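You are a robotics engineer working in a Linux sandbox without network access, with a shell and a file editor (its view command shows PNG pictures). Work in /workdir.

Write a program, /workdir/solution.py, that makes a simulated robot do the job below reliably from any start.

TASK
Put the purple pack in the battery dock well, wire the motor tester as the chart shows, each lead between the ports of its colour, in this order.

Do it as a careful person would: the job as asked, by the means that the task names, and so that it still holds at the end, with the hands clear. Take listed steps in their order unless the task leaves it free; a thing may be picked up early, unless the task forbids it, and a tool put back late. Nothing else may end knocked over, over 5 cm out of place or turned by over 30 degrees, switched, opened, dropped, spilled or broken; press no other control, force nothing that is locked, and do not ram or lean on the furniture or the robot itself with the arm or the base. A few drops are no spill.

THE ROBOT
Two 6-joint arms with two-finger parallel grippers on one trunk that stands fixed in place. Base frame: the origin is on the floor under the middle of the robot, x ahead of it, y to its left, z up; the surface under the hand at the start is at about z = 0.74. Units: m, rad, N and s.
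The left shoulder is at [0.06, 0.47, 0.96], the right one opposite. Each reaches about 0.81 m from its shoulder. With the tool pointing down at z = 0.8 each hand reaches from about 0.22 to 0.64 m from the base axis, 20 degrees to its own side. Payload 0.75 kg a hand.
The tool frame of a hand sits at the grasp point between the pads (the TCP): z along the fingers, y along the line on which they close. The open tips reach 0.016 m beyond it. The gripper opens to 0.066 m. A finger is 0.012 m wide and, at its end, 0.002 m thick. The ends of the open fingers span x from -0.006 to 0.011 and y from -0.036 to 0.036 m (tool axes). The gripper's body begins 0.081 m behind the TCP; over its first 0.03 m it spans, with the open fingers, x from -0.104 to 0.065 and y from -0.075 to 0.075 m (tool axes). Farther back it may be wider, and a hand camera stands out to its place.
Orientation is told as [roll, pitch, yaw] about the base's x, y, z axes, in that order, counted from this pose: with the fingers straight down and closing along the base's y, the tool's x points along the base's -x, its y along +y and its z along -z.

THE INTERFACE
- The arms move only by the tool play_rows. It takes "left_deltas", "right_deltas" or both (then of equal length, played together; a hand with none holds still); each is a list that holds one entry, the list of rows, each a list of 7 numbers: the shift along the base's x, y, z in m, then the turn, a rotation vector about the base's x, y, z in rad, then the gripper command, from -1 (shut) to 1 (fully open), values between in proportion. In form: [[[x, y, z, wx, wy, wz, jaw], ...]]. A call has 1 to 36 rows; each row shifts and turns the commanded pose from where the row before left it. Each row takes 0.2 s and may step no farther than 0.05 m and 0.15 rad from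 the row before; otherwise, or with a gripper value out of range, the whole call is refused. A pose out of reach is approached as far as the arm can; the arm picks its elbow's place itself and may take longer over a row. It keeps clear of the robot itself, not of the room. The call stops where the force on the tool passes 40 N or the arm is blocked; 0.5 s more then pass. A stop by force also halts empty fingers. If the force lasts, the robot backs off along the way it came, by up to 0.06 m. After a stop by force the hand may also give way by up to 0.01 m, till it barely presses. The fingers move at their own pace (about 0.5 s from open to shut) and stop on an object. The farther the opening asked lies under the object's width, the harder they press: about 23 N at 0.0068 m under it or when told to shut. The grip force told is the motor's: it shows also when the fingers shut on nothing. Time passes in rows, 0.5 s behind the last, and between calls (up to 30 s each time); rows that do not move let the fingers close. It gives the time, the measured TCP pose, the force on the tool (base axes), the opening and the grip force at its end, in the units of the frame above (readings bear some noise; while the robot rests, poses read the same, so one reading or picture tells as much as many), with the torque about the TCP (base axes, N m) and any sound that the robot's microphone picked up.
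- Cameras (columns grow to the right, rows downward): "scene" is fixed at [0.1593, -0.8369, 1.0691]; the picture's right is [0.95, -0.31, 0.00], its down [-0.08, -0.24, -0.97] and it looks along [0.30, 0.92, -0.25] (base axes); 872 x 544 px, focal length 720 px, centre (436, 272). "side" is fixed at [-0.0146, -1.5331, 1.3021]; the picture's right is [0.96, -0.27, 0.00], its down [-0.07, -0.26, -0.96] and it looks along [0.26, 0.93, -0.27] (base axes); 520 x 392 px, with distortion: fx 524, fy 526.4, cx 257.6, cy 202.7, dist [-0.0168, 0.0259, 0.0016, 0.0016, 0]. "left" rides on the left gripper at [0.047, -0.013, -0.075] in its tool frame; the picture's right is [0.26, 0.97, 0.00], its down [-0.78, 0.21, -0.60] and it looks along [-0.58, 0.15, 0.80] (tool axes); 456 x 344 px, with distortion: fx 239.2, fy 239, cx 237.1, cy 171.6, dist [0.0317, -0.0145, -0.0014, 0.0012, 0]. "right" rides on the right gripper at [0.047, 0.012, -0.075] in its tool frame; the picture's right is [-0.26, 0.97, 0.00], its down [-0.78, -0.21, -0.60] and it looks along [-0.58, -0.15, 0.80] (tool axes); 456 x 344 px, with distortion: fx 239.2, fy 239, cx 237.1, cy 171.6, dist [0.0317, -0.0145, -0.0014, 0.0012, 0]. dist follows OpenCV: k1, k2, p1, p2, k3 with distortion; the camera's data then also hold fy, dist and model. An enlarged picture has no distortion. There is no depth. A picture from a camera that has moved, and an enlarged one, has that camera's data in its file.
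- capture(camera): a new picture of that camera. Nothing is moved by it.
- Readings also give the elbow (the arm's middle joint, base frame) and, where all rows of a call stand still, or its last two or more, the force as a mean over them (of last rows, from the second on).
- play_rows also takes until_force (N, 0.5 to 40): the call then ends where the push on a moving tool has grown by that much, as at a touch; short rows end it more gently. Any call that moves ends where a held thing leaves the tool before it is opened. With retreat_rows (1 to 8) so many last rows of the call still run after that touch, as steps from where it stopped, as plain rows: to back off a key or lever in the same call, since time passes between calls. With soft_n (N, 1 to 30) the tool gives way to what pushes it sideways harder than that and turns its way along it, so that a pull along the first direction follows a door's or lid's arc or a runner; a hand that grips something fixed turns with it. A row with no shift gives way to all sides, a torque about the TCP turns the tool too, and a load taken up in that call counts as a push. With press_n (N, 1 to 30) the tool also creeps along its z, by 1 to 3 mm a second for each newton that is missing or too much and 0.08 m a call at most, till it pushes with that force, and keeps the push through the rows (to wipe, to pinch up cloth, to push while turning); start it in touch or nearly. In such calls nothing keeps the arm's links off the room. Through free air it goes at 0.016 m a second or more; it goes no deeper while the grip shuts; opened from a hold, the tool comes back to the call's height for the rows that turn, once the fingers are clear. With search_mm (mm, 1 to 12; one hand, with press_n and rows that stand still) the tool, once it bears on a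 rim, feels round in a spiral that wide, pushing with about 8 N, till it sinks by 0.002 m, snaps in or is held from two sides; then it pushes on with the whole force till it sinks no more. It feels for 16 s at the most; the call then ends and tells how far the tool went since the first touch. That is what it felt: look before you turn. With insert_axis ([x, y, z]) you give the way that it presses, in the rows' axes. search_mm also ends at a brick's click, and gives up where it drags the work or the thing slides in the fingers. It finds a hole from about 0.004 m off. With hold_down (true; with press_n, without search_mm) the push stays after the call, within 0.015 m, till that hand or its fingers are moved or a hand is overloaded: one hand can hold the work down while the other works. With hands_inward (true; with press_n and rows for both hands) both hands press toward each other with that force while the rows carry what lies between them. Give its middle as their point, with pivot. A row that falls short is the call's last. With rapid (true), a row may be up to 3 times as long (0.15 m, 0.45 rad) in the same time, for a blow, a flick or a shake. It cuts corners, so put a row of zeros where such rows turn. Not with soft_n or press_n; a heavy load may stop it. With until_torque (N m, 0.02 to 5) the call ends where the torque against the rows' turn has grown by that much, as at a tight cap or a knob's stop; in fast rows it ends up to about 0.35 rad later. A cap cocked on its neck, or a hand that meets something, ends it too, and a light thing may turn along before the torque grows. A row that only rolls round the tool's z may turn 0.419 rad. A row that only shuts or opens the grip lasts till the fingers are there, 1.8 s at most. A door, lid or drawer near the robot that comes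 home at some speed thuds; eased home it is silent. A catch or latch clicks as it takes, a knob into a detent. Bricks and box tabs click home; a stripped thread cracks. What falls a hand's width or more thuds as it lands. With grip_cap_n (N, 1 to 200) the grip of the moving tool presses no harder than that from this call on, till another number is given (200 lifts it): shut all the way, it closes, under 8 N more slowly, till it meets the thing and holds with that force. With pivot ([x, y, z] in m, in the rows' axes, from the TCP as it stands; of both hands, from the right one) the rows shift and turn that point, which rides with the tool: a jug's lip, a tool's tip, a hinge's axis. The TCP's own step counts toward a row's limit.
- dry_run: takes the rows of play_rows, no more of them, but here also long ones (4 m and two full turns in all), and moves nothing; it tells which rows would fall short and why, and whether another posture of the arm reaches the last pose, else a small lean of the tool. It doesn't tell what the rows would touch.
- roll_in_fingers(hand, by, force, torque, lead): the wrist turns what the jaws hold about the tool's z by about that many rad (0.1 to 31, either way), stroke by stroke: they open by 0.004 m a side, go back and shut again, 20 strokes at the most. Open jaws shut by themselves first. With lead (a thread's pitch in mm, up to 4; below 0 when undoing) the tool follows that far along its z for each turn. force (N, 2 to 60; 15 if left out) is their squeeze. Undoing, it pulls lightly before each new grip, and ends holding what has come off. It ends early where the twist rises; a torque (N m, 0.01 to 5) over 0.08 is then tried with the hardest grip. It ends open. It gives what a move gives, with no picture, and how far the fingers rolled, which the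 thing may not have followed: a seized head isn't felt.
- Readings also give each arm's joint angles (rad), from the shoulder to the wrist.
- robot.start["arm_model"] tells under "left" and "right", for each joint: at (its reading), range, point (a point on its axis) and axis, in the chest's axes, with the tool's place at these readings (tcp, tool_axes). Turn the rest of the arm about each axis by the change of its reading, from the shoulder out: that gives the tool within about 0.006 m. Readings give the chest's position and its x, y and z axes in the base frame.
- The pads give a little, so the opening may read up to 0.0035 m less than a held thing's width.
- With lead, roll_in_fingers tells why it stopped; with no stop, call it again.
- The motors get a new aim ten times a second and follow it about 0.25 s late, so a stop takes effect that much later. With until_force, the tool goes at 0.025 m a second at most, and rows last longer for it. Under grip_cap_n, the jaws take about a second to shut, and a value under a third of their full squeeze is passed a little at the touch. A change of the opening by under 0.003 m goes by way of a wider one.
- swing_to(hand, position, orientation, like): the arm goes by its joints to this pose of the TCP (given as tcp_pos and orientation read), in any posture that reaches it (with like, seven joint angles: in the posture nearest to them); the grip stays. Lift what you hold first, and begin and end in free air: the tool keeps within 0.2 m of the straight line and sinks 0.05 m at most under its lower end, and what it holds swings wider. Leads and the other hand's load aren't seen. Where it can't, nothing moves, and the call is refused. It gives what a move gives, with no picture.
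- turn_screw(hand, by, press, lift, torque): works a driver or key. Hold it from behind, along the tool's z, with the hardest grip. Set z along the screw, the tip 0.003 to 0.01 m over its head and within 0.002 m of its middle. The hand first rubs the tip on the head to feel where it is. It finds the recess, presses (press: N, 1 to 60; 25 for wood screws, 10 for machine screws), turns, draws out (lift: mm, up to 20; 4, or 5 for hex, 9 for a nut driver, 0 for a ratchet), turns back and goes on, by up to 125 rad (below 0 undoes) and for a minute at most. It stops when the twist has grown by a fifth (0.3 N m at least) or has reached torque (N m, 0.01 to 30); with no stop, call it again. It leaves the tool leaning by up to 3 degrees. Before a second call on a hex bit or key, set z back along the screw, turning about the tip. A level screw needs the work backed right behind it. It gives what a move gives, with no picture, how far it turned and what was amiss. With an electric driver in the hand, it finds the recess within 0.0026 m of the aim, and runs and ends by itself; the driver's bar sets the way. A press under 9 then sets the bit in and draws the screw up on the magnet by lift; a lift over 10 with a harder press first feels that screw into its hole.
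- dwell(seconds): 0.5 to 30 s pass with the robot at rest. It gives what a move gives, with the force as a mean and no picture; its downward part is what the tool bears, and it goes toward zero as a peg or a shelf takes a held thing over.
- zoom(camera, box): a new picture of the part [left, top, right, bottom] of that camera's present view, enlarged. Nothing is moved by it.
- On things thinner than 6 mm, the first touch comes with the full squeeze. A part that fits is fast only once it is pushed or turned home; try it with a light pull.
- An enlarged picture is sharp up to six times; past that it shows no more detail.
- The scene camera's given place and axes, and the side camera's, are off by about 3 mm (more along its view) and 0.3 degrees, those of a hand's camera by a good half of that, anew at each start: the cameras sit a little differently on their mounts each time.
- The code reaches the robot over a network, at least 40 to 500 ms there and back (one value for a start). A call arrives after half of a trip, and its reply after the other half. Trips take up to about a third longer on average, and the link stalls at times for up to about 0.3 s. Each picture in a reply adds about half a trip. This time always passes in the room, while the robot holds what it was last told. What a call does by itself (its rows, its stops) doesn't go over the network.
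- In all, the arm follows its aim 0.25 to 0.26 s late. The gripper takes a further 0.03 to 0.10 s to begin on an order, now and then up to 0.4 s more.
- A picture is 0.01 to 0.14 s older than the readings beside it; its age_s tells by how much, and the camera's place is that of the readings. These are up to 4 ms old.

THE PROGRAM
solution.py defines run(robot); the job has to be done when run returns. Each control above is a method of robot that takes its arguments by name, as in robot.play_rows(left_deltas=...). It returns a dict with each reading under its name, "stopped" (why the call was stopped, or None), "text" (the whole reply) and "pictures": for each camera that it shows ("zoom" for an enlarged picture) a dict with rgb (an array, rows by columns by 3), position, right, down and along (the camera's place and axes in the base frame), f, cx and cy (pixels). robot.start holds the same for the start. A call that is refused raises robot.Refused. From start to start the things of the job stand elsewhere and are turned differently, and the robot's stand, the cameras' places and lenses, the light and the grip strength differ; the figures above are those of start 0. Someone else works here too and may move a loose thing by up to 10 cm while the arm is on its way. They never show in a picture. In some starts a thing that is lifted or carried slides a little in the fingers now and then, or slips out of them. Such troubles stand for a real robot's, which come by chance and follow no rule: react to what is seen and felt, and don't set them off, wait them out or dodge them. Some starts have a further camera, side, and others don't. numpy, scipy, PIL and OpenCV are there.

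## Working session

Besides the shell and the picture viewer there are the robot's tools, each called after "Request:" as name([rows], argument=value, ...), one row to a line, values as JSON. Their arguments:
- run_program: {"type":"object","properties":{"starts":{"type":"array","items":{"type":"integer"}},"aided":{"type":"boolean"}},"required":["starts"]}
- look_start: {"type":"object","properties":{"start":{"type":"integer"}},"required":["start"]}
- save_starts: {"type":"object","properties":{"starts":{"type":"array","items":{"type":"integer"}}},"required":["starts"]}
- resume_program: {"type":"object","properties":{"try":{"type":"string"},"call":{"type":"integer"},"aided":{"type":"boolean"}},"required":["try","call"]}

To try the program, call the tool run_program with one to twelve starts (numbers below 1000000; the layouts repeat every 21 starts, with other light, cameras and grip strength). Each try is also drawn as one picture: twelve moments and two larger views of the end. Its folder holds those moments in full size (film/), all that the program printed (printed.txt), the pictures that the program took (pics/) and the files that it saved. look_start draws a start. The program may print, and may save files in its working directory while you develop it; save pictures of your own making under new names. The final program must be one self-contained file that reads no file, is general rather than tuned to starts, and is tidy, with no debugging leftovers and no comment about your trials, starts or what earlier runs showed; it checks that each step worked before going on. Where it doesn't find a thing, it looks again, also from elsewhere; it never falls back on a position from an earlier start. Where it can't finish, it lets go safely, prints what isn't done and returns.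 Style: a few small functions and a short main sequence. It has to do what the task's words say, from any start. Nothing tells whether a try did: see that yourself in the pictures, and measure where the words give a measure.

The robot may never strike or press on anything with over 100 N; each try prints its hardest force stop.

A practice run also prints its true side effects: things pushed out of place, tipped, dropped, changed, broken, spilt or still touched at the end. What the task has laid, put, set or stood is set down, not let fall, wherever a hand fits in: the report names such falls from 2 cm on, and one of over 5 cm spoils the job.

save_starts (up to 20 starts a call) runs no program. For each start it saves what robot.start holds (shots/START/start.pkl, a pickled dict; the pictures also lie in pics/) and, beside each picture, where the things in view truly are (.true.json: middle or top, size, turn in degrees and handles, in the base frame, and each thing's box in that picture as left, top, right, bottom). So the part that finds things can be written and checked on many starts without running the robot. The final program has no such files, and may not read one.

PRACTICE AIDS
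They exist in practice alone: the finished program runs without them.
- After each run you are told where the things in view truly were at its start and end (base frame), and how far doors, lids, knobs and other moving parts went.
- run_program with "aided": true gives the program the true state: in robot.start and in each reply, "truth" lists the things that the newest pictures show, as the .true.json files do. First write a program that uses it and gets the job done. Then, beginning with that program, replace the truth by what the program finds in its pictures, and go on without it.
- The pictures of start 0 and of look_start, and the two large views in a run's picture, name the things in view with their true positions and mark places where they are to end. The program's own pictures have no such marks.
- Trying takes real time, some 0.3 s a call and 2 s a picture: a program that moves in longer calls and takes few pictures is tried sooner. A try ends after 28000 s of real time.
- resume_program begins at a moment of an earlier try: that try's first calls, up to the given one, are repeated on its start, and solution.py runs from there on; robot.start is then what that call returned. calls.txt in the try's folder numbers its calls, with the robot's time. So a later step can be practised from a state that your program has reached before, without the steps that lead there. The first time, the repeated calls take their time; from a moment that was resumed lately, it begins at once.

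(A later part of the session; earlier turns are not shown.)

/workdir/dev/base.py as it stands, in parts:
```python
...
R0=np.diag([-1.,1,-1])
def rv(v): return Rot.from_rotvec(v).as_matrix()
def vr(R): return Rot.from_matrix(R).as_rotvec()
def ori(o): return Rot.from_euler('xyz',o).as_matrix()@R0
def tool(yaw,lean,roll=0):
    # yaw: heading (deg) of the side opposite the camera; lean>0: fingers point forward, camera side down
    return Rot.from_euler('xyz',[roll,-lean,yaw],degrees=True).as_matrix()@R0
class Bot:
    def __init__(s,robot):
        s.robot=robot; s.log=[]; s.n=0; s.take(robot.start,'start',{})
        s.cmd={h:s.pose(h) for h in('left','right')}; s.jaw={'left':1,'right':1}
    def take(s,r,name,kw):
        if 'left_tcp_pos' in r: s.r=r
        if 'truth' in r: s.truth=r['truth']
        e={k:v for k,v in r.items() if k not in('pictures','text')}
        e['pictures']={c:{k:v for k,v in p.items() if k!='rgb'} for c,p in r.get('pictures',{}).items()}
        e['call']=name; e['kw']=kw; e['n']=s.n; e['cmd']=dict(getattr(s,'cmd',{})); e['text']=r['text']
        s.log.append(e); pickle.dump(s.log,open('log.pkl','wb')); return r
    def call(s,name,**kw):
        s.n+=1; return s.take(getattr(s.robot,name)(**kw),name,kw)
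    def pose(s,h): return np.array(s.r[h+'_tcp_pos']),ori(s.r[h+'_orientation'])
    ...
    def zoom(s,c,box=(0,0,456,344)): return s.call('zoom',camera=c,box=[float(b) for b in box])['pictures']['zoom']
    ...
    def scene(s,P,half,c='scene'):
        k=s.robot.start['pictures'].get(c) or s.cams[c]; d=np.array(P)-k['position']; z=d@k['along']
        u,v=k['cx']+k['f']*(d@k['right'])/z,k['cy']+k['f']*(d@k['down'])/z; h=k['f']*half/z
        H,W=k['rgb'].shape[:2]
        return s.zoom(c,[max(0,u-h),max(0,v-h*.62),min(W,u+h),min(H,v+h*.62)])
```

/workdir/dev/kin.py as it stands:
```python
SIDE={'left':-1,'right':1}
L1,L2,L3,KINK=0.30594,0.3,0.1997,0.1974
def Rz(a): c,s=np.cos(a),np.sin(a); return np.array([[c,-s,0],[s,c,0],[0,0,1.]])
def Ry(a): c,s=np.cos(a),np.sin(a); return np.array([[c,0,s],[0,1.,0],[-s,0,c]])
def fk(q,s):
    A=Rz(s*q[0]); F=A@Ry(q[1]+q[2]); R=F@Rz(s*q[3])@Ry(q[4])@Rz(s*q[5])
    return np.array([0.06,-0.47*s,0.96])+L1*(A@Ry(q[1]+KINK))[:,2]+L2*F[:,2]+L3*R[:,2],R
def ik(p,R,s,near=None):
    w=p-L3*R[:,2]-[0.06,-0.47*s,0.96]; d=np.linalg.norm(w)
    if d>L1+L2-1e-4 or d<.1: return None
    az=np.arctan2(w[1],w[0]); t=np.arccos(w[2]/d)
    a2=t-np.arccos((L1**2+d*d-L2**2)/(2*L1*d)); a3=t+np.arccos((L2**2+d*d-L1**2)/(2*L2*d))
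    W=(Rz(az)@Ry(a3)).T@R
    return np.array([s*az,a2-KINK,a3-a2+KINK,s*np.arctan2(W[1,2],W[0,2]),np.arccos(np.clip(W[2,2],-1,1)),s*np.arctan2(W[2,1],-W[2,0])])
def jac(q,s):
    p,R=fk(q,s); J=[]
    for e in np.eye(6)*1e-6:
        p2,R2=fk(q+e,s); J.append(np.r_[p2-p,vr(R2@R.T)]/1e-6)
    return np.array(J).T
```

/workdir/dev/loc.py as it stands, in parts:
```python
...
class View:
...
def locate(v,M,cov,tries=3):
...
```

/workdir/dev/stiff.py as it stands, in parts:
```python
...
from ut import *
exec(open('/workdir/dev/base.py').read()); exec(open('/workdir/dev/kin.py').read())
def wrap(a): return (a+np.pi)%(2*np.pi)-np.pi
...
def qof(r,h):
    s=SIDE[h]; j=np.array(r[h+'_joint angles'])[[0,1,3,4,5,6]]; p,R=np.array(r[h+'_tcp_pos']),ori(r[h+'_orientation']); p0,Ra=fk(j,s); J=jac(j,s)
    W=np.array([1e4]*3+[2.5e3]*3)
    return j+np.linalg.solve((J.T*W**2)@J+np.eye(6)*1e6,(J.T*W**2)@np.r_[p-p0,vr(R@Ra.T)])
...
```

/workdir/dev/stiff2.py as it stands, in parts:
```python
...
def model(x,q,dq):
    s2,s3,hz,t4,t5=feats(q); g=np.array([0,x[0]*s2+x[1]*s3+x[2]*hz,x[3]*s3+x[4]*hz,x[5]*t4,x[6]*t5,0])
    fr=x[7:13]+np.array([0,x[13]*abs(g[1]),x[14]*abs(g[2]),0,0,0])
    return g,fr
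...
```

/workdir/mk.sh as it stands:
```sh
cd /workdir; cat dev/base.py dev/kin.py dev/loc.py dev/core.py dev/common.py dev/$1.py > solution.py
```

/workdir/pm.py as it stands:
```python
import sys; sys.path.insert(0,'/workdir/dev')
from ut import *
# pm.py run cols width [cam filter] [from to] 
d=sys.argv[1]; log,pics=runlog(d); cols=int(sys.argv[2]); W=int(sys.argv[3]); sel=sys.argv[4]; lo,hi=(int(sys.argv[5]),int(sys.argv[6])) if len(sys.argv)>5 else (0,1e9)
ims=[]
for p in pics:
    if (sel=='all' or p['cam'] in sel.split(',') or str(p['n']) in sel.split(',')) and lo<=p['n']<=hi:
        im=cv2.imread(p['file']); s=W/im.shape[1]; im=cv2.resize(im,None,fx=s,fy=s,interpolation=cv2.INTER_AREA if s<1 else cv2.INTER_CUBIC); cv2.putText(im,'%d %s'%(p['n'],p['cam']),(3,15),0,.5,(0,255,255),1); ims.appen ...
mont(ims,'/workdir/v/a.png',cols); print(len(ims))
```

```bash
cd /workdir; cp dev/core.py dev/core_old.py; cp dev/common.py dev/common_old.py
cat > dev/core.py <<'E'
LO=np.array([-3.0,-1.7,0.42,-2.9,0.2,-3.0]); HI=np.array([3.0,1.2,3.0,2.9,2.1,3.0])
STIFF=np.array([43,265,227,10.4,37.1,10.4])
PAD=np.array([.003,0,.0104]); DOWN=np.array([0,0,-1.])
def sag(q):
    hand=(Ry(q[1]+q[2])@Rz(q[3])@Ry(q[4]))[0,2]; fore=np.sin(q[1]+q[2])
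    return np.array([0,-16*np.sin(q[1]+KINK)-11.5*fore-hand,-9*fore-2*hand,0,2*np.cos(q[3])*hand,0])/1000
def slack(load): return np.array([4.5,6.4,9,3,3.5,6])/1000+[0,.3,0,0,0,0]*np.abs(load)
SIG=np.r_[[.01]*3,[.04]*3,[.0025]*3,[.003]*3,[.007]*3]
class Arm:
    def __init__(s,b,name):
        s.b,s.name,s.s=b,name,SIDE[name]; s.x=np.r_[np.zeros(12),-b.origin]; s.P=np.diag(SIG**2); s.jaw=1; s.cmd=s.q()+sag(s.q()); s.seen=s.q()
        s.bias=np.zeros(6); s.load=sag(s.q())
    def q(s):
        j=np.array(s.b.r[s.name+'_joint angles'])[[0,1,3,4,5,6]]; p,R=s.b.pose(s.name); p0,Ra=fk(j,s.s); J=jac(j,s.s)
        W=np.array([1e4]*3+[2.5e3]*3)
        return j+np.linalg.solve((J.T*W**2)@J+np.eye(6)*1e6,(J.T*W**2)@np.r_[p-p0,vr(R@Ra.T)])
    def true(s,at=PAD,q=None,x=None):
        x=s.x if x is None else x; p,R=fk((s.q() if q is None else q)+x[:6],s.s); return p+x[12:15]+R@at,R
    def solve(s,p,R,at=PAD):
        q=ik(p-R@at-s.x[12:15],R,s.s)
        if q is None: return None
        q=q-s.x[:6]; return q if ((q>LO)&(q<HI)).all() else None
    def jac(s,q,at):
        J=jac(q+s.x[:6],s.s); J[:3]+=np.cross(J[3:].T,s.true(at,q)[1]@at).T; return J
    def look(s,box=(0,0,456,344),loc=True):
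        v=View(s.b.zoom(s.name,box)); q=s.q(); p,R=fk(q,s.s); c,Rc=R.T@(v.p-p),R.T@v.R
        def cam(x):
            p,R=s.true(c+x[6:9],q,x); return p,R@rv(x[9:12])@Rc
        v.p,v.R=cam(s.x); pose=(v.p,v.R); v.score=0
        if loc:
            H=np.array([np.r_[(k:=cam(s.x+e))[0]-v.p,vr(k[1]@v.R.T)] for e in np.eye(15)*1e-6]).T/1e-6
            s.P[:6,:6]+=np.eye(6)*(.0012**2*min(np.abs(q-s.seen).max(),1)); s.seen=q
            N=np.diag([.0003]*3+[.001]*3)**2; S=H@s.P@H.T+N
            v.score,n=locate(v,MODEL,S*2,4)
            if v.score<25: v.p,v.R=pose; log('  weak',s.b.n,v.score)
            else:
                e=np.r_[v.p-pose[0],vr(v.R@pose[1].T)]; Si=np.linalg.inv(S); K=s.P@H.T@Si
                s.x=s.x+K@e; s.P=s.P-K@(S-np.linalg.inv(np.linalg.inv(v.cov+N)+Si))@K.T
                log('  loc',s.b.n,s.name,'%.0f/%d'%(v.score,n),(e*1000).round(1))
        s.b.note(p=v.p,R=v.R,f=v.f,c=v.c,tool=s.true(np.zeros(3)),score=v.score)
        return v
    def send(s,qs,rest=0,**kw):
        poses=[fk(q,s.s) for q in [s.cmd,*qs]]
        rows=[[*map(float,b[0]-a[0]),*map(float,vr(b[1]@a[1].T)),float(s.jaw)] for a,b in zip(poses,poses[1:])]+[[0,0,0,0,0,0,float(s.jaw)]]*rest
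        for i in range(0,len(rows),36):
            r=s.b.call('play_rows',**{s.name+'_deltas':[rows[i:i+36]]},**kw)
            ex={k:v for k,v in r.items() if not k.startswith(('left_','right_','chest','left joints','right joints','stops so')) and k not in('text','pictures','truth','t','stopped')}
            if ex: print(s.b.n,ex)
            if r['stopped']: s.cmd=s.q(); return False
        s.cmd=qs[-1] if len(qs) else s.cmd
        return True
    def swing(s,goal):
        q=goal+sag(goal)+np.sign(goal-s.q())*slack(sag(goal)); p,R=fk(q,s.s)
        s.b.call('swing_to',hand=s.name,position=p.tolist(),orientation=Rot.from_matrix(R@R0.T).as_euler('xyz').tolist(),like=np.insert(q,2,0).tolist())
        s.cmd,s.load,s.bias=q,sag(goal),np.zeros(6)
    def path(s,p,R,at=PAD,speed=1.,q0=None):
        q0=s.q() if q0 is None else q0; p0,Ra=s.true(at,q0); tilt=np.cross(Ra[:,2],R[:,2]); tilt*=np.arccos(min(Ra[:,2]@R[:,2],1))/(np.linalg.norm(tilt)+1e-12)
        twist=vr((rv(tilt)@Ra).T@R)[2]
        for spin in (twist,twist-2*np.pi*np.sign(twist)):
            n=int(max(np.linalg.norm(p-p0)/.035,np.hypot(np.linalg.norm(tilt),spin)/.125)/speed)+1
            ts=np.r_[.35,np.arange(1,n),n-.35,n]/n if n>1 else [1]; qs=[q0]
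            for t in ts:
                q=s.solve(p0+(p-p0)*t,rv(tilt*t)@Ra@Rz(spin*t),at)
                if q is None or np.abs(q-qs[-1]).max()>1: break
                qs.append(q)
            else: return qs
    def follow(s,qs,at=PAD,push=0):
        lag=s.cmd-qs[0]-s.load-s.bias; out=[]
        for a,b in zip(qs,qs[1:]):
            load=sag(b)+push*(DOWN@s.jac(b,at)[:3])/STIFF if push else sag(b)
            edge=np.sign(b-a)*slack(load); lag=np.where(np.abs(b-a)>1e-5,np.where(lag*edge<0,.8*edge,edge),lag); out.append(b+load+s.bias+lag)
        ok=s.send(out); q=s.q(); s.load=load; lag=s.cmd-q-load-s.bias; band=slack(load)
        if ok and not push:
            moved=(np.abs(q-qs[0])>1e-3)&((q-qs[0])*(qs[-1]-qs[-2])>0)
            s.bias=np.clip(s.bias+lag-np.where(moved,np.sign(q-qs[0])*band,np.clip(lag,-band,band)),-.012,.012)
        return ok
    def line(s,p,R,at=PAD,speed=1.):
        qs=s.path(p,R,at,speed); assert qs,'no path'
        return s.follow(qs,at)
    def nudge(s,p,R,at=PAD,push=0,lever=.04):
        q=s.q(); p0,Ra=s.true(at); W=np.array([1,1,1,lever,lever,lever]); J=s.jac(q,at)*W[:,None]; e=np.r_[p-p0,vr(R@Ra.T)]*W
        use=np.ones(6)
        for _ in range(2):
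            d=np.linalg.solve((J*use).T@(J*use)+np.eye(6)*.015**2,(J*use).T@e); use=np.abs(d)>8e-4
        return s.follow([q,q+d*use],at,push)
    def settle(s,p,R,at=PAD,tol=.0006,n=4):
        for i in range(n+1):
            e=s.true(at)[0]-p; log('  settle',(e*1000).round(1),(s.bias*1e3).round(0))
            if np.linalg.norm(e*[1,1,.6])<tol or i==n: break
            s.nudge(p,R,at)
    def grip(s,jaw,rest=1,**kw):
        s.jaw=jaw; s.send([],rest,**kw); return s.b.r[s.name+'_finger_gap']
    def go(s,p,R,at=PAD):
        q=s.solve(np.array(p),R,at); assert q is not None,'reach'
        s.swing(q)
MODEL=model(G)
E
python3 - <<'E'
s=open('/workdir/dev/base.py').read()
s=s.replace("class Bot:","def log(*a): open('log.txt','a').write(' '.join(map(str,a))+'\\n')\nclass Bot:\n    def note(s,**kw): s.log[-1].update(note=kw); pickle.dump(s.log,open('log.pkl','wb'))")
s=s.replace("s.log.append(e); pickle.dump(s.log,open('log.pkl','wb')); return r","s.log.append(e); return r")
s=s.replace("d=np.array(P)-k['position']","d=np.array(P)+s.origin-k['position']")
open('/workdir/dev/base.py','w').write(s)
E
cat > dev/common.py <<'E'
np.set_printoptions(precision=4,suppress=True,linewidth=170,legacy='1.25')
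def setup(robot,hands=('left','right')):
    b=Bot(robot); d=np.array([t for t in b.truth if 'dock' in t['name']][0]['top']); d[2]=0.74; b.origin=d
    arms={h:Arm(b,h) for h in('left','right')}
    for h,a in arms.items(): a.go([0.3,-a.s*0.33,1.12]-d,tool(0,0))
    for h in hands:
        a=arms[h]; g=-a.s
        for p,R in(([.36,g*.12,.95],tool(-g*10,-5)),([.38,g*.2,.86],tool(-g*90,-25)),([.44,g*.08,.88],tool(0,35)),([.42,g*.12,.86],tool(-g*60,30)),([.36,g*.2,.86],tool(g*30,-10))):
            a.go(p-d,R); a.look()
        log(h,np.degrees(a.x[:6]),a.x[6:]*1e3); len(hands)>1 and a.go([0.3,g*0.33,1.12]-d,tool(0,0))
    return b,arms
def plugs(b,c): return [t for t in b.truth if t['name']==c+' plug']
TOTAL=dict(blue=.047,yellow=.047,orange=.047,white=.042,red=.042,black=.042)
def axis(t):
    y,k=np.radians([t['yaw'],t['tilt']]); return np.array([-np.sin(y)*np.sin(k),np.cos(y)*np.sin(k),-np.cos(k)])
def centre(b,a,t): return np.array(t['centre'])-b.origin
def held(b,a,c):
    p,R=a.true(np.zeros(3)); t=min(plugs(b,c),key=lambda t:np.linalg.norm(centre(b,a,t)-p)); d=axis(t); tip=centre(b,a,t)+d*TOTAL[c]/2
    return R.T@(tip-p),R.T@d,tip,t
def state(b,a,c,tag='',out=print):
    tip,d,w,t=held(b,a,c); p,R=a.true()
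    out(b.n,tag,'pad',(p*1e3).round(1),'tip',(w*1e3).round(1),'yaw',t['yaw'],'tilt',t['tilt'],'phi %.0f'%np.degrees(np.arctan2(d[0],d[2])),'F',b.r[a.name+'_contact_force'],b.r['stopped'] or '')
def grab(b,a,c,t,lean,back=.014):
    d=axis(t); front=centre(b,a,t)+d*(TOTAL[c]/2-(TOTAL[c]-.033)); p=front-back*d; p[2]=.0058
    R=tool(np.degrees(np.arctan2(-d[1],-d[0])),lean)
    a.grip(-.15 if c=='white' else -.3); a.go(p+[0,0,.05],R); a.look(); a.line(p+[0,0,.012],R); a.look(); a.settle(p+[0,0,.006],R); a.nudge(p,R); log('at',((a.true()[0]-p)*1e3).round(1))
    log('gap',a.grip(-1)); a.look(PLUGBOX); state(b,a,c,'grabbed'); a.line(p+[0,0,.08],R); return p,R
PLUGBOX=(150,35,310,205)
def pivot(b,a,c,e,goal=47):
    R=tool(0,5); a.line(e+[-.04,0,.04],R); a.line(e+[-.011,0,.015],R); a.look(); a.settle(e+[-.011,0,.008],R)
    for z in (3,-2,-5,-8,-11,-14,-17):
        a.nudge(e+[-.011,0,z/1e3],R,push=.001); state(b,a,c,z)
        tip,d,w,t=held(b,a,c)
        if np.arctan2(d[0],d[2])<np.radians(goal): break
    a.line(a.true()[0]+[-.01,0,.002],R); a.line(e+[-.03,0,.05],R); a.look(PLUGBOX); state(b,a,c,'pivoted')
def above(b,a,c,port,head):
    tip,d,w,t=held(b,a,c); R=tool(head,np.degrees(np.arctan2(d[0],d[2]))); a.line(port+[-.02,0,.03],R,tip); a.line(port+[0,0,.012],R,tip); a.look(); tips=[held(b,a,c)[0]]
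    for z in (9,6):
        a.nudge(port+[0,0,z/1e3],R,tip); tips.append(held(b,a,c)[0]); tip=np.mean(tips,0); state(b,a,c,z,log)
    a.settle(port+[0,0,.003],R,tip); a.look(PLUGBOX); b.scene(port+[0,0,.015],.06); state(b,a,c,'above'); return tip,R
def save(b,arms,**kw): pickle.dump((b.origin,{h:{k:v for k,v in a.__dict__.items() if k!='b'} for h,a in arms.items()},b.r,kw),open('state%d.pkl'%b.n,'wb')); print('saved',b.n)
E
cat > dev/e6.py <<'E'
def run(robot):
    b,arms=setup(robot,['left']); a=arms['left']; c='blue'
    grab(b,a,c,plugs(b,c)[0],-10)
    pivot(b,a,c,np.array([-.063,.295,.034]))
    port=np.array([-.048,.282,.034]); tip,R=above(b,a,c,port,-5); save(b,arms,tip=tip,R=R)
    pad=a.true()[0]-a.true(tip)[0]+port; F=0
    for i in range(22):
        z=a.true()[0][2]; a.nudge(np.r_[pad[:2],z-.002],R,push=F+1e-3); dz=z-a.true()[0][2]; state(b,a,c,'%.0fN'%F)
        F=F+2 if dz<.001 else max(0,F-2) if dz>.003 else F
        if F>26: break
    b.scene(port+[0,0,.015],.06); a.look(PLUGBOX,False); a.nudge(a.true()[0],R,push=1e-3); state(b,a,c,'unloaded'); a.grip(-.5); state(b,a,c,'open'); a.line(a.true()[0]-R[:,2]*.04,R); state(b,a,c,'away'); a.look(); b.scene(port+[0,-.05,.015],.2)
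    print(plugs(b,c)); save(b,arms)
E
sh mk.sh e6
```

```text
(no output)
```

Request:
run_program(starts=[0], aided=true)

```text
start 0: the program crashed; ended at 72 s after 77 calls; force stops 0; side effects: rig blue lead a is still touched; picture: runs/008_start0/film.png
truly, at the start (base frame, m): purple pack middle [0.51, -0.28, 0.752], turned 152.0 degrees; battery dock well top [0.542, -0.152, 0.744], turned -90.0 degrees; blue lead middle [0.432, 0.115, 0.743]; blue plug middle [0.402, 0.228, 0.746], turned 13.0 degrees; blue plug middle [0.456, 0.001, 0.746], turned -166.0 degrees; yellow lead middle [0.445, -0.235, 0.743]; yellow plug middle [0.468, -0.121, 0.746], turned -13.0 degrees; yellow plug middle [0.415, -0.348, 0.746], turned 167.0 degrees; orange lead middle [0.442, 0.239, 0.743]; orange plug middle [0.436, 0.355, 0.746], turned 1.0 degrees; orange plug middle [0.446, 0.122, 0.746], turned -175.0 degrees; white lead middle [0.388, -0.059, 0.743]; white plug middle [0.381, 0.055, 0.744], turned 2.0 degrees; white plug middle [0.389, -0.173, 0.744], turned -178.0 degrees; red lead middle [0.298, 0.144, 0.743]; red plug middle [0.288, 0.258, 0.746], turned 3.0 degrees
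truly, at the end (base frame, m): purple pack middle [0.51, -0.28, 0.752], turned 152.0 degrees; battery dock well top [0.542, -0.152, 0.744], turned -90.0 degrees; blue lead middle [0.501, 0.085, 0.818]; blue plug middle [0.493, 0.131, 0.784], turned 89.0 degrees; blue plug middle [0.461, 0.018, 0.756], turned 131.0 degrees; yellow lead middle [0.445, -0.235, 0.743]; yellow plug middle [0.468, -0.121, 0.746], turned -13.0 degrees; yellow plug middle [0.415, -0.348, 0.746], turned 167.0 degrees; orange lead middle [0.437, 0.238, 0.743]; orange plug middle [0.436, 0.355, 0.746], turned 1.0 degrees; orange plug middle [0.432, 0.122, 0.746], turned -178.0 degrees; white lead middle [0.388, -0.059, 0.743]; white plug middle [0.381, 0.055, 0.744], turned 2.0 degrees; white plug middle [0.389, -0.173, 0.744], turned -178.0 degrees; red lead middle [0.298, 0.144, 0.743]; red plug middle [0.288, 0.258, 0.746], turned 3.0 degrees
64 {'heard': 'snap'}
64 12N pad [-46.8 283.3  49.2] tip [-50.2 283.1  21.5] yaw 86.0 tilt 3 phi 51 F [8.3, -3.2, 10.0] 
65 10N pad [-46.6 283.3  48.3] tip [-50.2 283.1  20.5] yaw 86.0 tilt 3 phi 51 F [1.4, 2.7, 11.5] 
66 12N pad [-46.5 283.3  48.2] tip [-50.2 283.1  20.5] yaw 87.0 tilt 3 phi 51 F [-1.5, 3.8, 15.0] 
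67 14N pad [-46.4 283.3  48. ] tip [-50.2 283.1  20.5] yaw 87.0 tilt 3 phi 51 F [0.6, 3.9, 17.5] 
68 16N pad [-46.3 283.3  47.9] tip [-50.2 283.1  20.5] yaw 87.0 tilt 3 phi 50 F [4.5, -0.3, 21.2] 
69 18N pad [-46.4 283.3  47.9] tip [-50.2 283.1  20.5] yaw 87.0 tilt 3 phi 50 F [5.9, -0.7, 23.0] 
70 20N pad [-46.3 283.2  47.5] tip [-50.2 283.   20.5] yaw 88.0 tilt 3 phi 50 F [6.5, -0.7, 26.6] 
71 22N pad [-46.9 283.5  46.8] tip [-50.2 283.   20.5] yaw 88.0 tilt 3 phi 49 F [7.0, -0.8, 26.4] 
72 24N pad [-47.2 283.6  46.2] tip [-50.6 283.1  20.6] yaw 88.0 tilt 4 phi 50 F [9.9, -1.7, 27.9] 
73 26N pad [-48.7 283.7  42.9] tip [-50.6 283.   20.6] yaw 89.0 tilt 4 phi 49 F [7.3, -0.3, 30.9] 
74 24N pad [-48.6 283.7  42.9] tip [-50.6 283.   20.6] yaw 89.0 tilt 4 phi 48 F [6.3, 1.6, 31.5] 
Traceback (most recent call last):
  File "solution.py", line 333, in run
    b.scene(port+[0,0,.015],.06); a.look(PLUGBOX,False); a.nudge(a.true()[0],R,push=1e-3); state(b,a,c,'unloaded'); a.grip(-.5); state(b,a,c,'open'); a.line(a.true()[0]-R[:,2]*.04,R); state(b,a,c,'away'); a.look(); b.scene(port+[0,-.05,.015],.2)
                                                         ~~~~~~~^^^^^^^^^^^^^^^^^^^^^^^^^
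  File "solution.py", line 270, in nudge
    return s.follow([q,q+d*use],at,push)
           ~~~~~~~~^^^^^^^^^^^^^^^^^^^^^
  File "solution.py", line 257, in follow
    ok=s.send(out); q=s.q(); s.load=load; lag=s.cmd-q-load-s.bias; band=slack(load)
  File "solution.py", line 231, in send
    r=s.b.call('play_rows',**{s.name+'_deltas':[rows[i:i+36]]},**kw)
  File "solution.py", line 25, in call
    s.n+=1; return s.take(getattr(s.robot,name)(**kw),name,kw)
                          ~~~~~~~~~~~~~~~~~~~~~^^^^^^
Refused: row 1 steps farther than a row can; nothing moved
```

```bash
cd /workdir; head -42 runs/008_start0/printed.txt | cut -c1-150; tail -n +7 runs/008_start0/log.txt | cut -c1-120; python3 pm.py runs/008_start0 4 450 all 20 80
```

```text
23 grabbed pad [-139.2  374.2    7.1] tip [-146.7  401.8    6.4] yaw 14.0 tilt 91 phi 81 F [-3.6, 3.4, 2.0] 
32 3 pad [-74.  293.9  39.3] tip [-101.9  293.    31.7] yaw 90.0 tilt 77 phi 82 F [0.9, -2.3, 1.1] 
33 -2 pad [-73.8 293.8  38.3] tip [-101.9  293.    30.7] yaw 90.0 tilt 77 phi 82 F [-3.4, 1.7, 8.6] 
34 -5 pad [-73.4 293.5  38.3] tip [-101.8  293.    30.3] yaw 90.0 tilt 76 phi 81 F [-6.2, 3.2, 13.0] 
35 -8 pad [-73.4 293.5  37.2] tip [-101.5  293.    28.1] yaw 90.0 tilt 73 phi 78 F [-7.7, 6.0, 15.8] 
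36 -11 pad [-73.3 293.3  36.1] tip [-100.9  293.    25.6] yaw 90.0 tilt 69 phi 74 F [-7.4, 5.5, 16.6] 
37 -14 pad [-72.8 293.2  32.9] tip [-97.7 293.   18.2] yaw 90.0 tilt 57 phi 62 F [-7.2, 5.1, 16.9] 
38 -17 pad [-76.4 292.8  21.6] tip [-98.6 292.    3.4] yaw 90.0 tilt 45 phi 50 F [-5.2, 0.7, 8.5] 
41 pivoted pad [-94.6 293.8  84.3] tip [-116.6  293.3   66.4] yaw 89.0 tilt 45 phi 50 F [0.2, 0.6, -3.5] 
52 above pad [-46.8 282.2  64.5] tip [-49.4 282.   36.5] yaw 85.0 tilt 1 phi 50 F [2.4, -3.2, -2.5] 
saved 52
53 0N pad [-44.9 281.9  65. ] tip [-47.  282.   36.5] yaw 84.0 tilt 0 phi 50 F [-2.8, 2.2, 2.1] 
54 2N pad [-46.3 282.8  61.4] tip [-49.4 282.   32.5] yaw 85.0 tilt 1 phi 50 F [-1.7, 3.5, 2.4] 
55 0N pad [-45.1 281.7  60.9] tip [-48.  281.   32.5] yaw 85.0 tilt 0 phi 49 F [-4.6, 4.5, 3.3] 
56 2N pad [-44.9 281.7  60.6] tip [-47.  281.   32.5] yaw 85.0 tilt 0 phi 50 F [-1.9, -0.7, 7.4] 
57 4N pad [-45.6 282.6  58.6] tip [-48.4 282.   30.5] yaw 85.0 tilt 1 phi 50 F [4.1, -3.0, 3.5] 
58 4N pad [-45.2 282.8  57.1] tip [-48.4 282.   28.5] yaw 85.0 tilt 1 phi 50 F [-0.4, 2.0, 4.4] 
59 4N pad [-45.  282.8  54.6] tip [-48.4 282.   26.5] yaw 85.0 tilt 1 phi 50 F [-1.5, 2.3, 5.1] 
60 4N pad [-45.2 282.8  53.9] tip [-48.4 282.   25.5] yaw 85.0 tilt 1 phi 50 F [-0.4, 2.9, 6.0] 
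61 6N pad [-45.1 282.9  53.3] tip [-48.4 283.   25.5] yaw 86.0 tilt 1 phi 50 F [0.9, 2.4, 7.0] 
62 8N pad [-45.3 283.1  52.7] tip [-48.4 283.   24.5] yaw 86.0 tilt 1 phi 50 F [6.4, -3.3, 8.4] 
63 10N pad [-45.5 283.2  52.3] tip [-48.8 283.   24.5] yaw 87.0 tilt 2 phi 51 F [6.6, -2.4, 8.0] 
64 {'heard': 'snap'}
64 12N pad [-46.8 283.3  49.2] tip [-50.2 283.1  21.5] yaw 86.0 tilt 3 phi 51 F [8.3, -3.2, 10.0] 
65 10N pad [-46.6 283.3  48.3] tip [-50.2 283.1  20.5] yaw 86.0 tilt 3 phi 51 F [1.4, 2.7, 11.5] 
66 12N pad [-46.5 283.3  48.2] tip [-50.2 283.1  20.5] yaw 87.0 tilt 3 phi 51 F [-1.5, 3.8, 15.0] 
67 14N pad [-46.4 283.3  48. ] tip [-50.2 283.1  20.5] yaw 87.0 tilt 3 phi 51 F [0.6, 3.9, 17.5] 
68 16N pad [-46.3 283.3  47.9] tip [-50.2 283.1  20.5] yaw 87.0 tilt 3 phi 50 F [4.5, -0.3, 21.2] 
69 18N pad [-46.4 283.3  47.9] tip [-50.2 283.1  20.5] yaw 87.0 tilt 3 phi 50 F [5.9, -0.7, 23.0] 
70 20N pad [-46.3 283.2  47.5] tip [-50.2 283.   20.5] yaw 88.0 tilt 3 phi 50 F [6.5, -0.7, 26.6] 
71 22N pad [-46.9 283.5  46.8] tip [-50.2 283.   20.5] yaw 88.0 tilt 3 phi 49 F [7.0, -0.8, 26.4] 
72 24N pad [-47.2 283.6  46.2] tip [-50.6 283.1  20.6] yaw 88.0 tilt 4 phi 50 F [9.9, -1.7, 27.9] 
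73 26N pad [-48.7 283.7  42.9] tip [-50.6 283.   20.6] yaw 89.0 tilt 4 phi 49 F [7.3, -0.3, 30.9] 
74 24N pad [-48.6 283.7  42.9] tip [-50.6 283.   20.6] yaw 89.0 tilt 4 phi 48 F [6.3, 1.6, 31.5] 
Traceback (most recent call last):
  File "solution.py", line 333, in run
    b.scene(port+[0,0,.015],.06); a.look(PLUGBOX,False); a.nudge(a.true()[0],R,push=1e-3); state(b,a,c,'unloaded'); a.grip(-.5); state(b,a,c,'open'); 
                                                         ~~~~~~~^^^^^^^^^^^^^^^^^^^^^^^^^
at [-1.  -1.   1.3]
gap 0.01
  weak 23 18.95291994798448
  loc 27 left 104/337 [ 0.   0.4 -0.1 -0.4  0.1  0.3]
  settle [-2.8 -0.2  7.2] [-1.  2. -2. -6. -5.  0.]
  settle [ 1.2 -0.2 -0.3] [-1. -0. -1. -1. -1. -1.]
  settle [-0.1  0.4 -1.1] [-1. -0. -2. -1. -2. -0.]
  settle [-1.6  0.9 -1.1] [-1. -2. -2. -4. -2. -0.]
  settle [1.1 0.4 1.1] [-1. -1.  1.  2. -3. -2.]
  loc 41 left 39/113 [ 0.1  0.1 -0.1  0.6 -0.1  0. ]
  loc 44 left 87/220 [-0.3 -0.2  0.1  0.3  0.4 -0.3]
45 9 pad [-44.5 282.2  70.5] tip [-47.  282.   41.5] yaw 84.0 tilt 0 phi 50 F [-3.0, 2.8, 1.8] 
46 6 pad [-44.4 282.6  69.7] tip [-47.  282.   41.5] yaw 85.0 tilt 0 phi 50 F [0.0, -0.6, 1.9] 
  settle [ 1.1 -0.   4.2] [ 2.  2. -4. -3.  2. -1.]
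  settle [-0.   0.  -1.1] [  2.  -0.  -4.   6.   3. -12.]
  settle [-0.8 -0.7 -1.1] [ 2. -0. -3.  2.  3. -0.]
  settle [-0.1  1.5 -0.1] [ 2. -0. -3. -2. -3. -1.]
  settle [-1.5 -0.4 -1. ] [  2.  -0.  -3. -11.   3.   1.]
  loc 51 left 45/149 [-0.1 -0.2 -0.1  0.9  0.1  0.3]
8
```

View /workdir/v/a.png

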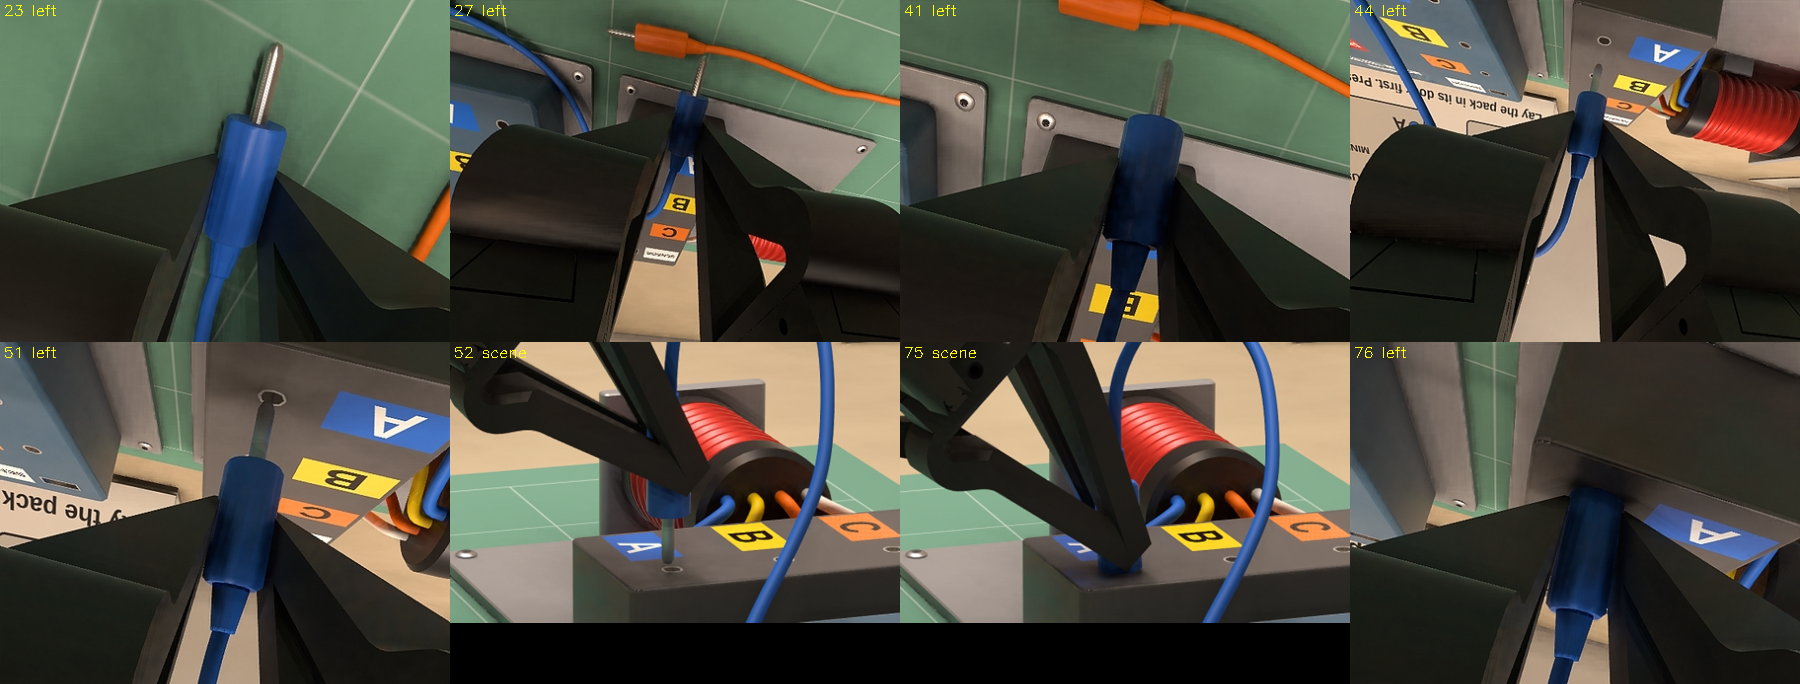

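```bash
cd /workdir; cat > dev/jl.py <<'E'
exec(open('/workdir/dev/stiff.py').read().split("def series")[0])
exec(open('/workdir/dev/core.py').read().split("SIG=")[0])
log=pickle.load(open(sys.argv[1]+'/log.pkl','rb')); h='left'; s=-1; lc=lq=None
for e in log[1:]:
    if e['call']=='swing_to' and e['kw']['hand']==h: p,R=np.array(e['kw']['position']),ori(e['kw']['orientation'])
    elif e['call']=='play_rows' and h+'_deltas' in e['kw']:
        for r in e['kw'][h+'_deltas'][0]: p=p+r[:3]; R=rv(r[3:6])@R
    else: continue
    q=qof(e,h); c=ik(p,R,s); raw=np.array(e[h+'_joint angles'])[[0,1,3,4,5,6]]
    f=lambda a:' '.join('%5.1f'%v if abs(v)<99 else '%5.0f'%v for v in a*1e3)
    if lc is not None and int(sys.argv[2])<=e['n']<=int(sys.argv[3]): print(e['n'],'dc',f(c-lc),'| dq',f(q-lq),'| e',f(c-q-sag(q)),'|',f(q-raw), '%.2f'%q[4])
    lc,lq=c,q
E
python3 dev/jl.py runs/008_start0 14 60
```

```text
14 dc  44.4   236  -116  -301 -33.6 -1691 | dq  31.6   217  -115  -297 -35.9 -1684 | e   7.3  12.6  -7.8  -5.7  -1.1  -4.0 |  -0.3  -1.3   1.0   1.3  -0.2   0.4 1.06
16 dc  -0.3  79.3  28.5  -6.2 -88.3  24.8 | dq   0.5  79.5  13.3 -11.9 -89.9  21.7 | e   6.6  12.6   6.9   0.0   0.6  -0.9 |   0.3  -0.7   0.3  -0.6  -1.2   0.0 0.97
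18 dc   2.0  13.5 -18.3   6.6  -8.8 -14.7 | dq   2.2  16.5  -6.6   8.2  -5.9 -11.0 | e   6.4   9.6  -4.8  -1.7  -2.3  -4.6 |  -1.6  -1.2   2.7   0.7  -1.0   1.0 0.96
19 dc  -9.2 -25.1  19.5 -10.2  -1.6  14.7 | dq   0.5   0.3   2.5 -12.8  -2.4  10.9 | e  -3.3 -15.7  12.2   0.9  -1.5  -0.9 |  -1.1  -0.9   1.2  -0.1  -0.4   0.9 0.96
20 dc   0.0  -3.0   1.6   9.6   0.0 -13.3 | dq   0.2  -3.9   2.6   5.5  -1.8  -0.9 | e  -3.5 -14.8  11.2   4.9   0.3 -13.3 |  -0.9   0.1   0.7   0.4  -0.2   0.0 0.96
21 dc  -1.2  36.9 -17.6   0.0 -12.7  -2.1 | dq  -0.7   9.9   1.0   6.8 -11.2 -12.6 | e  -4.0  12.1  -7.4  -1.8  -1.2  -2.7 |   0.4  -0.9   1.7   0.2  -1.4  -0.6 0.95
22 dc   0.0   0.0   0.0   0.0   0.0   0.0 | dq  -0.4   1.9  -4.2   0.3   2.2   0.1 | e  -3.6  10.2  -3.2  -2.2  -3.4  -2.8 |   0.1  -2.0   2.5   0.5  -0.2  -0.5 0.95
24 dc  -0.4  -182 -31.2  12.0   195 -15.9 | dq   0.6  -159 -26.4   9.1   190 -17.8 | e  -4.6 -13.6  -7.0   0.8   0.9  -0.9 |   0.6  -0.7   0.1  -0.4  -0.7  -0.3 1.14
25 dc  59.0   144  -188  41.6  -151  1389 | dq  47.0   122  -190  43.9  -141  1379 | e   7.3  10.2  -4.2  -1.5  -8.7   9.1 |  -1.3  -2.5   1.1  -0.5   0.9  -0.1 1.00
26 dc -44.6   107  -110   0.7   5.2 -54.2 | dq -31.9   103  -102   1.8  -1.8 -39.5 | e  -5.4  14.9 -11.5  -2.6  -1.6  -5.6 |  -0.2  -0.3   1.7  -0.7  -0.9   0.4 1.00
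28 dc  -3.4  17.3  -5.8  -7.2 -19.9  -1.2 | dq  -3.1  19.0  -7.7  -6.1 -17.1   0.6 | e  -5.7  13.3  -9.6  -3.7  -4.4  -7.4 |   0.7  -0.2   1.0  -0.8  -0.0   0.9 0.98
29 dc   0.0 -26.0  18.4   8.8   9.1  -1.1 | dq  -0.4   0.5   1.7   3.1   3.3  -2.1 | e  -5.3 -13.2   7.1   1.9   1.4  -6.4 |   0.4  -1.7   0.8  -1.6   1.2   0.9 0.98
30 dc  -0.0  -2.4  -0.0   1.4  -0.0  -0.0 | dq  -0.1  -0.4   0.4   4.0   6.4  -4.5 | e  -5.3 -15.2   6.6  -0.7  -5.0  -1.9 |   0.3  -0.2   1.2  -0.6   0.6   1.3 0.99
31 dc   0.0  -1.3 -17.2  -7.7  -5.6   9.9 | dq  -0.4  -2.4  -3.0  -7.0  -4.0   4.3 | e  -4.9 -14.1  -7.5  -1.4  -6.6   3.7 |  -0.1  -0.6   1.2  -0.6   0.6   0.7 0.98
32 dc   0.0  34.4  18.7  10.7 -10.4   0.0 | dq  -0.4   4.5   5.2  11.5 -13.6  -0.0 | e  -4.4  15.8   6.0  -2.2  -3.4   3.7 |  -0.5  -1.1   1.4  -0.1   1.0   0.6 0.97
33 dc   0.0  11.1   0.0  -4.6 -12.0  -0.0 | dq  -0.3   1.5   0.9   0.0  -3.8  -0.0 | e  -4.2  25.3   5.2  -6.8 -11.6   3.8 |   1.2  -1.5   0.2  -0.1   0.2   0.6 0.97
34 dc  -0.0   5.4   0.0   0.5  -6.3  -0.0 | dq  -0.4   0.4  -0.4   1.0  -1.9  -0.9 | e  -3.8  30.3   5.6  -7.3 -16.0   4.6 |   0.8  -1.1   1.8  -1.0   0.3  -0.2 0.97
35 dc   7.1   6.1   0.0  -1.7  -4.5   0.6 | dq   1.3   1.9   0.2  -3.7  -2.2   1.7 | e   2.1  34.4   5.4  -5.3 -18.3   3.5 |   0.1  -1.2   2.0  -0.7   0.1  -0.6 0.96
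36 dc  -0.0   5.7   0.0  -1.2  -5.5   1.4 | dq   1.2   3.2  -1.8  -3.7  -0.4   3.2 | e   0.8  37.0   7.2  -2.8 -23.3   1.8 |  -0.7  -1.0   0.2   0.6   0.7   1.6 0.96
37 dc  -6.6   5.7   5.5  -1.3  -5.6   0.0 | dq  -0.2   5.3   2.1  -1.2 -10.5   0.6 | e  -5.5  37.4  10.6  -2.9 -18.4   1.2 |  -0.9  -1.7   0.3  -0.7  -0.9   0.2 0.95
38 dc   0.0   5.3   1.2  -2.4  -7.2   0.0 | dq   3.7  21.3   0.7   4.2  -8.9  -0.7 | e  -9.3  21.5  11.1  -9.5 -16.6   1.9 |  -0.2  -1.4   1.0   0.5  -0.8  -0.6 0.94
39 dc  26.7 -60.6  48.2  -0.3 -12.2  23.7 | dq   9.7 -23.7  48.8  -9.3 -24.3  19.2 | e   7.8 -15.7  10.3  -0.5  -4.5   6.5 |   0.5  -0.1   0.8  -0.8   0.9   2.6 0.92
40 dc  10.8  -128 -11.8  11.8   127 -13.3 | dq  14.0  -128   4.4   8.7   125  -5.3 | e   4.5 -15.9  -5.3   2.6  -2.8  -1.5 |   0.5  -1.4   2.2  -0.1  -0.2   1.2 1.04
42 dc   179 -62.0   451 -1365  -454  1257 | dq   180 -93.4   434 -1340  -456  1236 | e   4.0  12.6  10.4 -22.4  -0.2  19.7 |   0.5  -0.8   0.4  -0.0   1.5   1.4 0.59
43 dc -45.5  73.3 -73.5 -52.9 -30.8  25.3 | dq -38.8  68.9 -48.8 -62.4 -31.5  36.2 | e  -2.7  17.6 -14.4 -12.9   0.6   8.7 |   0.7  -0.8   1.6  -1.4  -1.1   0.7 0.56
45 dc   0.0  11.4  -9.1  -5.7  10.4   0.0 | dq  -0.4  14.5 -10.4 -13.0   3.8   4.3 | e  -2.2  14.6 -13.2  -5.7   7.2   4.4 |   0.3  -0.3   0.3  -0.4   0.7  -0.1 0.56
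46 dc   9.1   2.8  17.6   0.0   1.8   9.2 | dq   0.6   2.9  -0.8  -2.2   3.8   8.2 | e   6.3  14.6   5.1  -3.4   5.2   5.4 |   0.9  -1.5  -0.5  -0.6   1.5   1.2 0.56
47 dc   1.0   7.9   0.0  -6.2  -8.3   5.0 | dq   0.9  10.2   1.4 -12.4  -2.5  16.6 | e   6.4  12.4   3.6   2.8  -0.6  -6.2 |  -0.3  -1.3   0.9  -1.1  -0.9   0.8 0.56
48 dc   0.0 -25.0   2.6   0.0  -0.0 -12.0 | dq   0.8  -0.9  -0.1   3.6  -3.6 -12.0 | e   5.6 -11.7   6.3  -0.8   3.0  -6.2 |   0.6  -1.2   0.8  -0.4   0.5   0.8 0.56
49 dc  -8.1  -2.4  -0.0   0.0   7.0  15.9 | dq  -0.4  -1.4   0.7   4.1   9.9   4.3 | e  -2.2 -12.7   5.6  -4.9   0.1   5.3 |   0.2  -0.6  -0.4  -0.3   0.3   0.1 0.57
50 dc   0.0   0.0   0.0  -4.5 -11.5   2.0 | dq  -0.0  -1.1   1.0   4.1 -11.1   0.6 | e  -2.1 -11.6   4.6 -13.5  -0.3   6.7 |   0.1  -1.7   0.6   0.8   1.3   0.8 0.56
53 dc  -2.1  29.2 -18.5 -10.1   9.3   3.9 | dq   0.3   4.2  -2.7 -19.3   6.6   6.2 | e  -4.5  13.4 -11.3  -4.3   2.4   4.5 |   0.4  -0.5   1.9   0.5   0.8   0.9 0.56
54 dc   0.8   4.8   2.8  14.3  -8.1   6.3 | dq  -0.3   4.5  -2.3  22.1  -2.4  -0.0 | e  -3.4  13.7  -6.3 -12.2  -3.3  10.8 |   0.1  -1.0   0.6  -0.4   0.4  -0.1 0.56
55 dc  -0.4   5.7  -7.5 -17.4   4.1  -0.6 | dq  -0.4   4.8  -4.8  -8.2   0.1  -1.7 | e  -3.4  14.6  -8.9 -21.3   0.7  11.9 |  -0.2  -2.1   1.8   0.4   0.4   1.2 0.56
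56 dc   0.0   3.9  20.5   6.7  -4.1   6.8 | dq   0.0   0.8   6.5 -30.1  -0.5  29.1 | e  -3.4  17.6   5.1  15.5  -2.9 -10.4 |  -0.2  -1.3   1.3   0.3   0.9   0.3 0.56
57 dc   0.0   3.4   8.5  -1.8  -4.4  -0.0 | dq  -2.9   0.3   1.4  11.1  -8.2 -11.4 | e  -0.6  20.6  12.2   2.6   0.9   1.0 |  -0.0  -1.0   0.7   0.4  -0.3   1.9 0.55
58 dc   7.4   4.5 -19.7   5.7   3.2  11.8 | dq  -0.5   4.4  -2.2  -1.7   0.9  12.0 | e   7.3  20.8  -5.4  10.0   3.2   0.9 |  -0.5  -1.6   0.5  -1.2   0.6   0.8 0.55
59 dc   1.1   3.8  -2.2  -5.5   0.2   7.2 | dq  -0.2   6.6  -4.5   4.5   0.5  -0.3 | e   8.6  18.1  -3.1  -0.1   2.9   8.4 |  -0.7  -0.1   1.0   0.3   0.1   0.5 0.55
60 dc   0.2   6.2   0.0   0.5   0.5   1.1 | dq   1.4   2.6  -0.9  -1.9   3.5   5.3 | e   7.3  21.8  -2.3   2.3  -0.0   4.1 |   0.7   0.5   0.1  -0.6   1.6   0.8 0.56
```

```bash
cd /workdir; cat > dev/e7.py <<'E'
def run(robot):
    b=Bot(robot); b.origin=np.zeros(3); a=Arm(b,'left'); a.jaw=-1
    a.go([.494,.13,.86],tool(-5,50)); a.send([],1); a.send([],1)
    D=np.array([[0,-26,18,0,0,0],[0,26,-18,0,0,0],[0,0,0,20,0,0],[0,0,0,0,12,0],[0,0,0,-20,-12,0],[12,5,0,0,0,0]])/1e3
    for d in D:
        a.send([a.cmd+d]); a.send([],1); a.send([a.cmd+[0,1e-4,0,0,0,0]]); a.send([],4)
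    for d in D: a.send([a.cmd+d],3); a.send([],1)
    for d in D: a.send([a.cmd+d*k/4 for k in(1,2,3,4)]); a.send([],1)
    for j in (4,3,2,1):
        for k in range(7): a.send([a.cmd+np.eye(6)[j]*.0025])
    b.note()
E
sh mk.sh e7
```

```text
(no output)
```

Request:
run_program(starts=[0], aided=true)

```text
start 0: the program ran to its end; ended at 79 s after 79 calls; force stops 0; side effects: none; picture: runs/009_start0/film.png
truly, at the start (base frame, m): purple pack middle [0.51, -0.28, 0.752], turned 152.0 degrees; battery dock well top [0.542, -0.152, 0.744], turned -90.0 degrees; blue lead middle [0.432, 0.115, 0.743]; blue plug middle [0.402, 0.228, 0.746], turned 13.0 degrees; blue plug middle [0.456, 0.001, 0.746], turned -166.0 degrees; yellow lead middle [0.445, -0.235, 0.743]; yellow plug middle [0.468, -0.121, 0.746], turned -13.0 degrees; yellow plug middle [0.415, -0.348, 0.746], turned 167.0 degrees; orange lead middle [0.442, 0.239, 0.743]; orange plug middle [0.436, 0.355, 0.746], turned 1.0 degrees; orange plug middle [0.446, 0.122, 0.746], turned -175.0 degrees; white lead middle [0.388, -0.059, 0.743]; white plug middle [0.381, 0.055, 0.744], turned 2.0 degrees; white plug middle [0.389, -0.173, 0.744], turned -178.0 degrees; red lead middle [0.298, 0.144, 0.743]; red plug middle [0.288, 0.258, 0.746], turned 3.0 degrees
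truly, at the end (base frame, m): purple pack middle [0.51, -0.28, 0.752], turned 152.0 degrees; battery dock well top [0.542, -0.152, 0.744], turned -90.0 degrees; blue lead middle [0.432, 0.115, 0.743]; blue plug middle [0.402, 0.228, 0.746], turned 13.0 degrees; blue plug middle [0.456, 0.001, 0.746], turned -166.0 degrees; yellow lead middle [0.445, -0.235, 0.743]; yellow plug middle [0.468, -0.121, 0.746], turned -13.0 degrees; yellow plug middle [0.415, -0.348, 0.746], turned 167.0 degrees; orange lead middle [0.442, 0.239, 0.743]; orange plug middle [0.436, 0.355, 0.746], turned 1.0 degrees; orange plug middle [0.446, 0.122, 0.746], turned -175.0 degrees; white lead middle [0.388, -0.059, 0.743]; white plug middle [0.381, 0.055, 0.744], turned 2.0 degrees; white plug middle [0.389, -0.173, 0.744], turned -178.0 degrees; red lead middle [0.298, 0.144, 0.743]; red plug middle [0.288, 0.258, 0.746], turned 3.0 degrees
```

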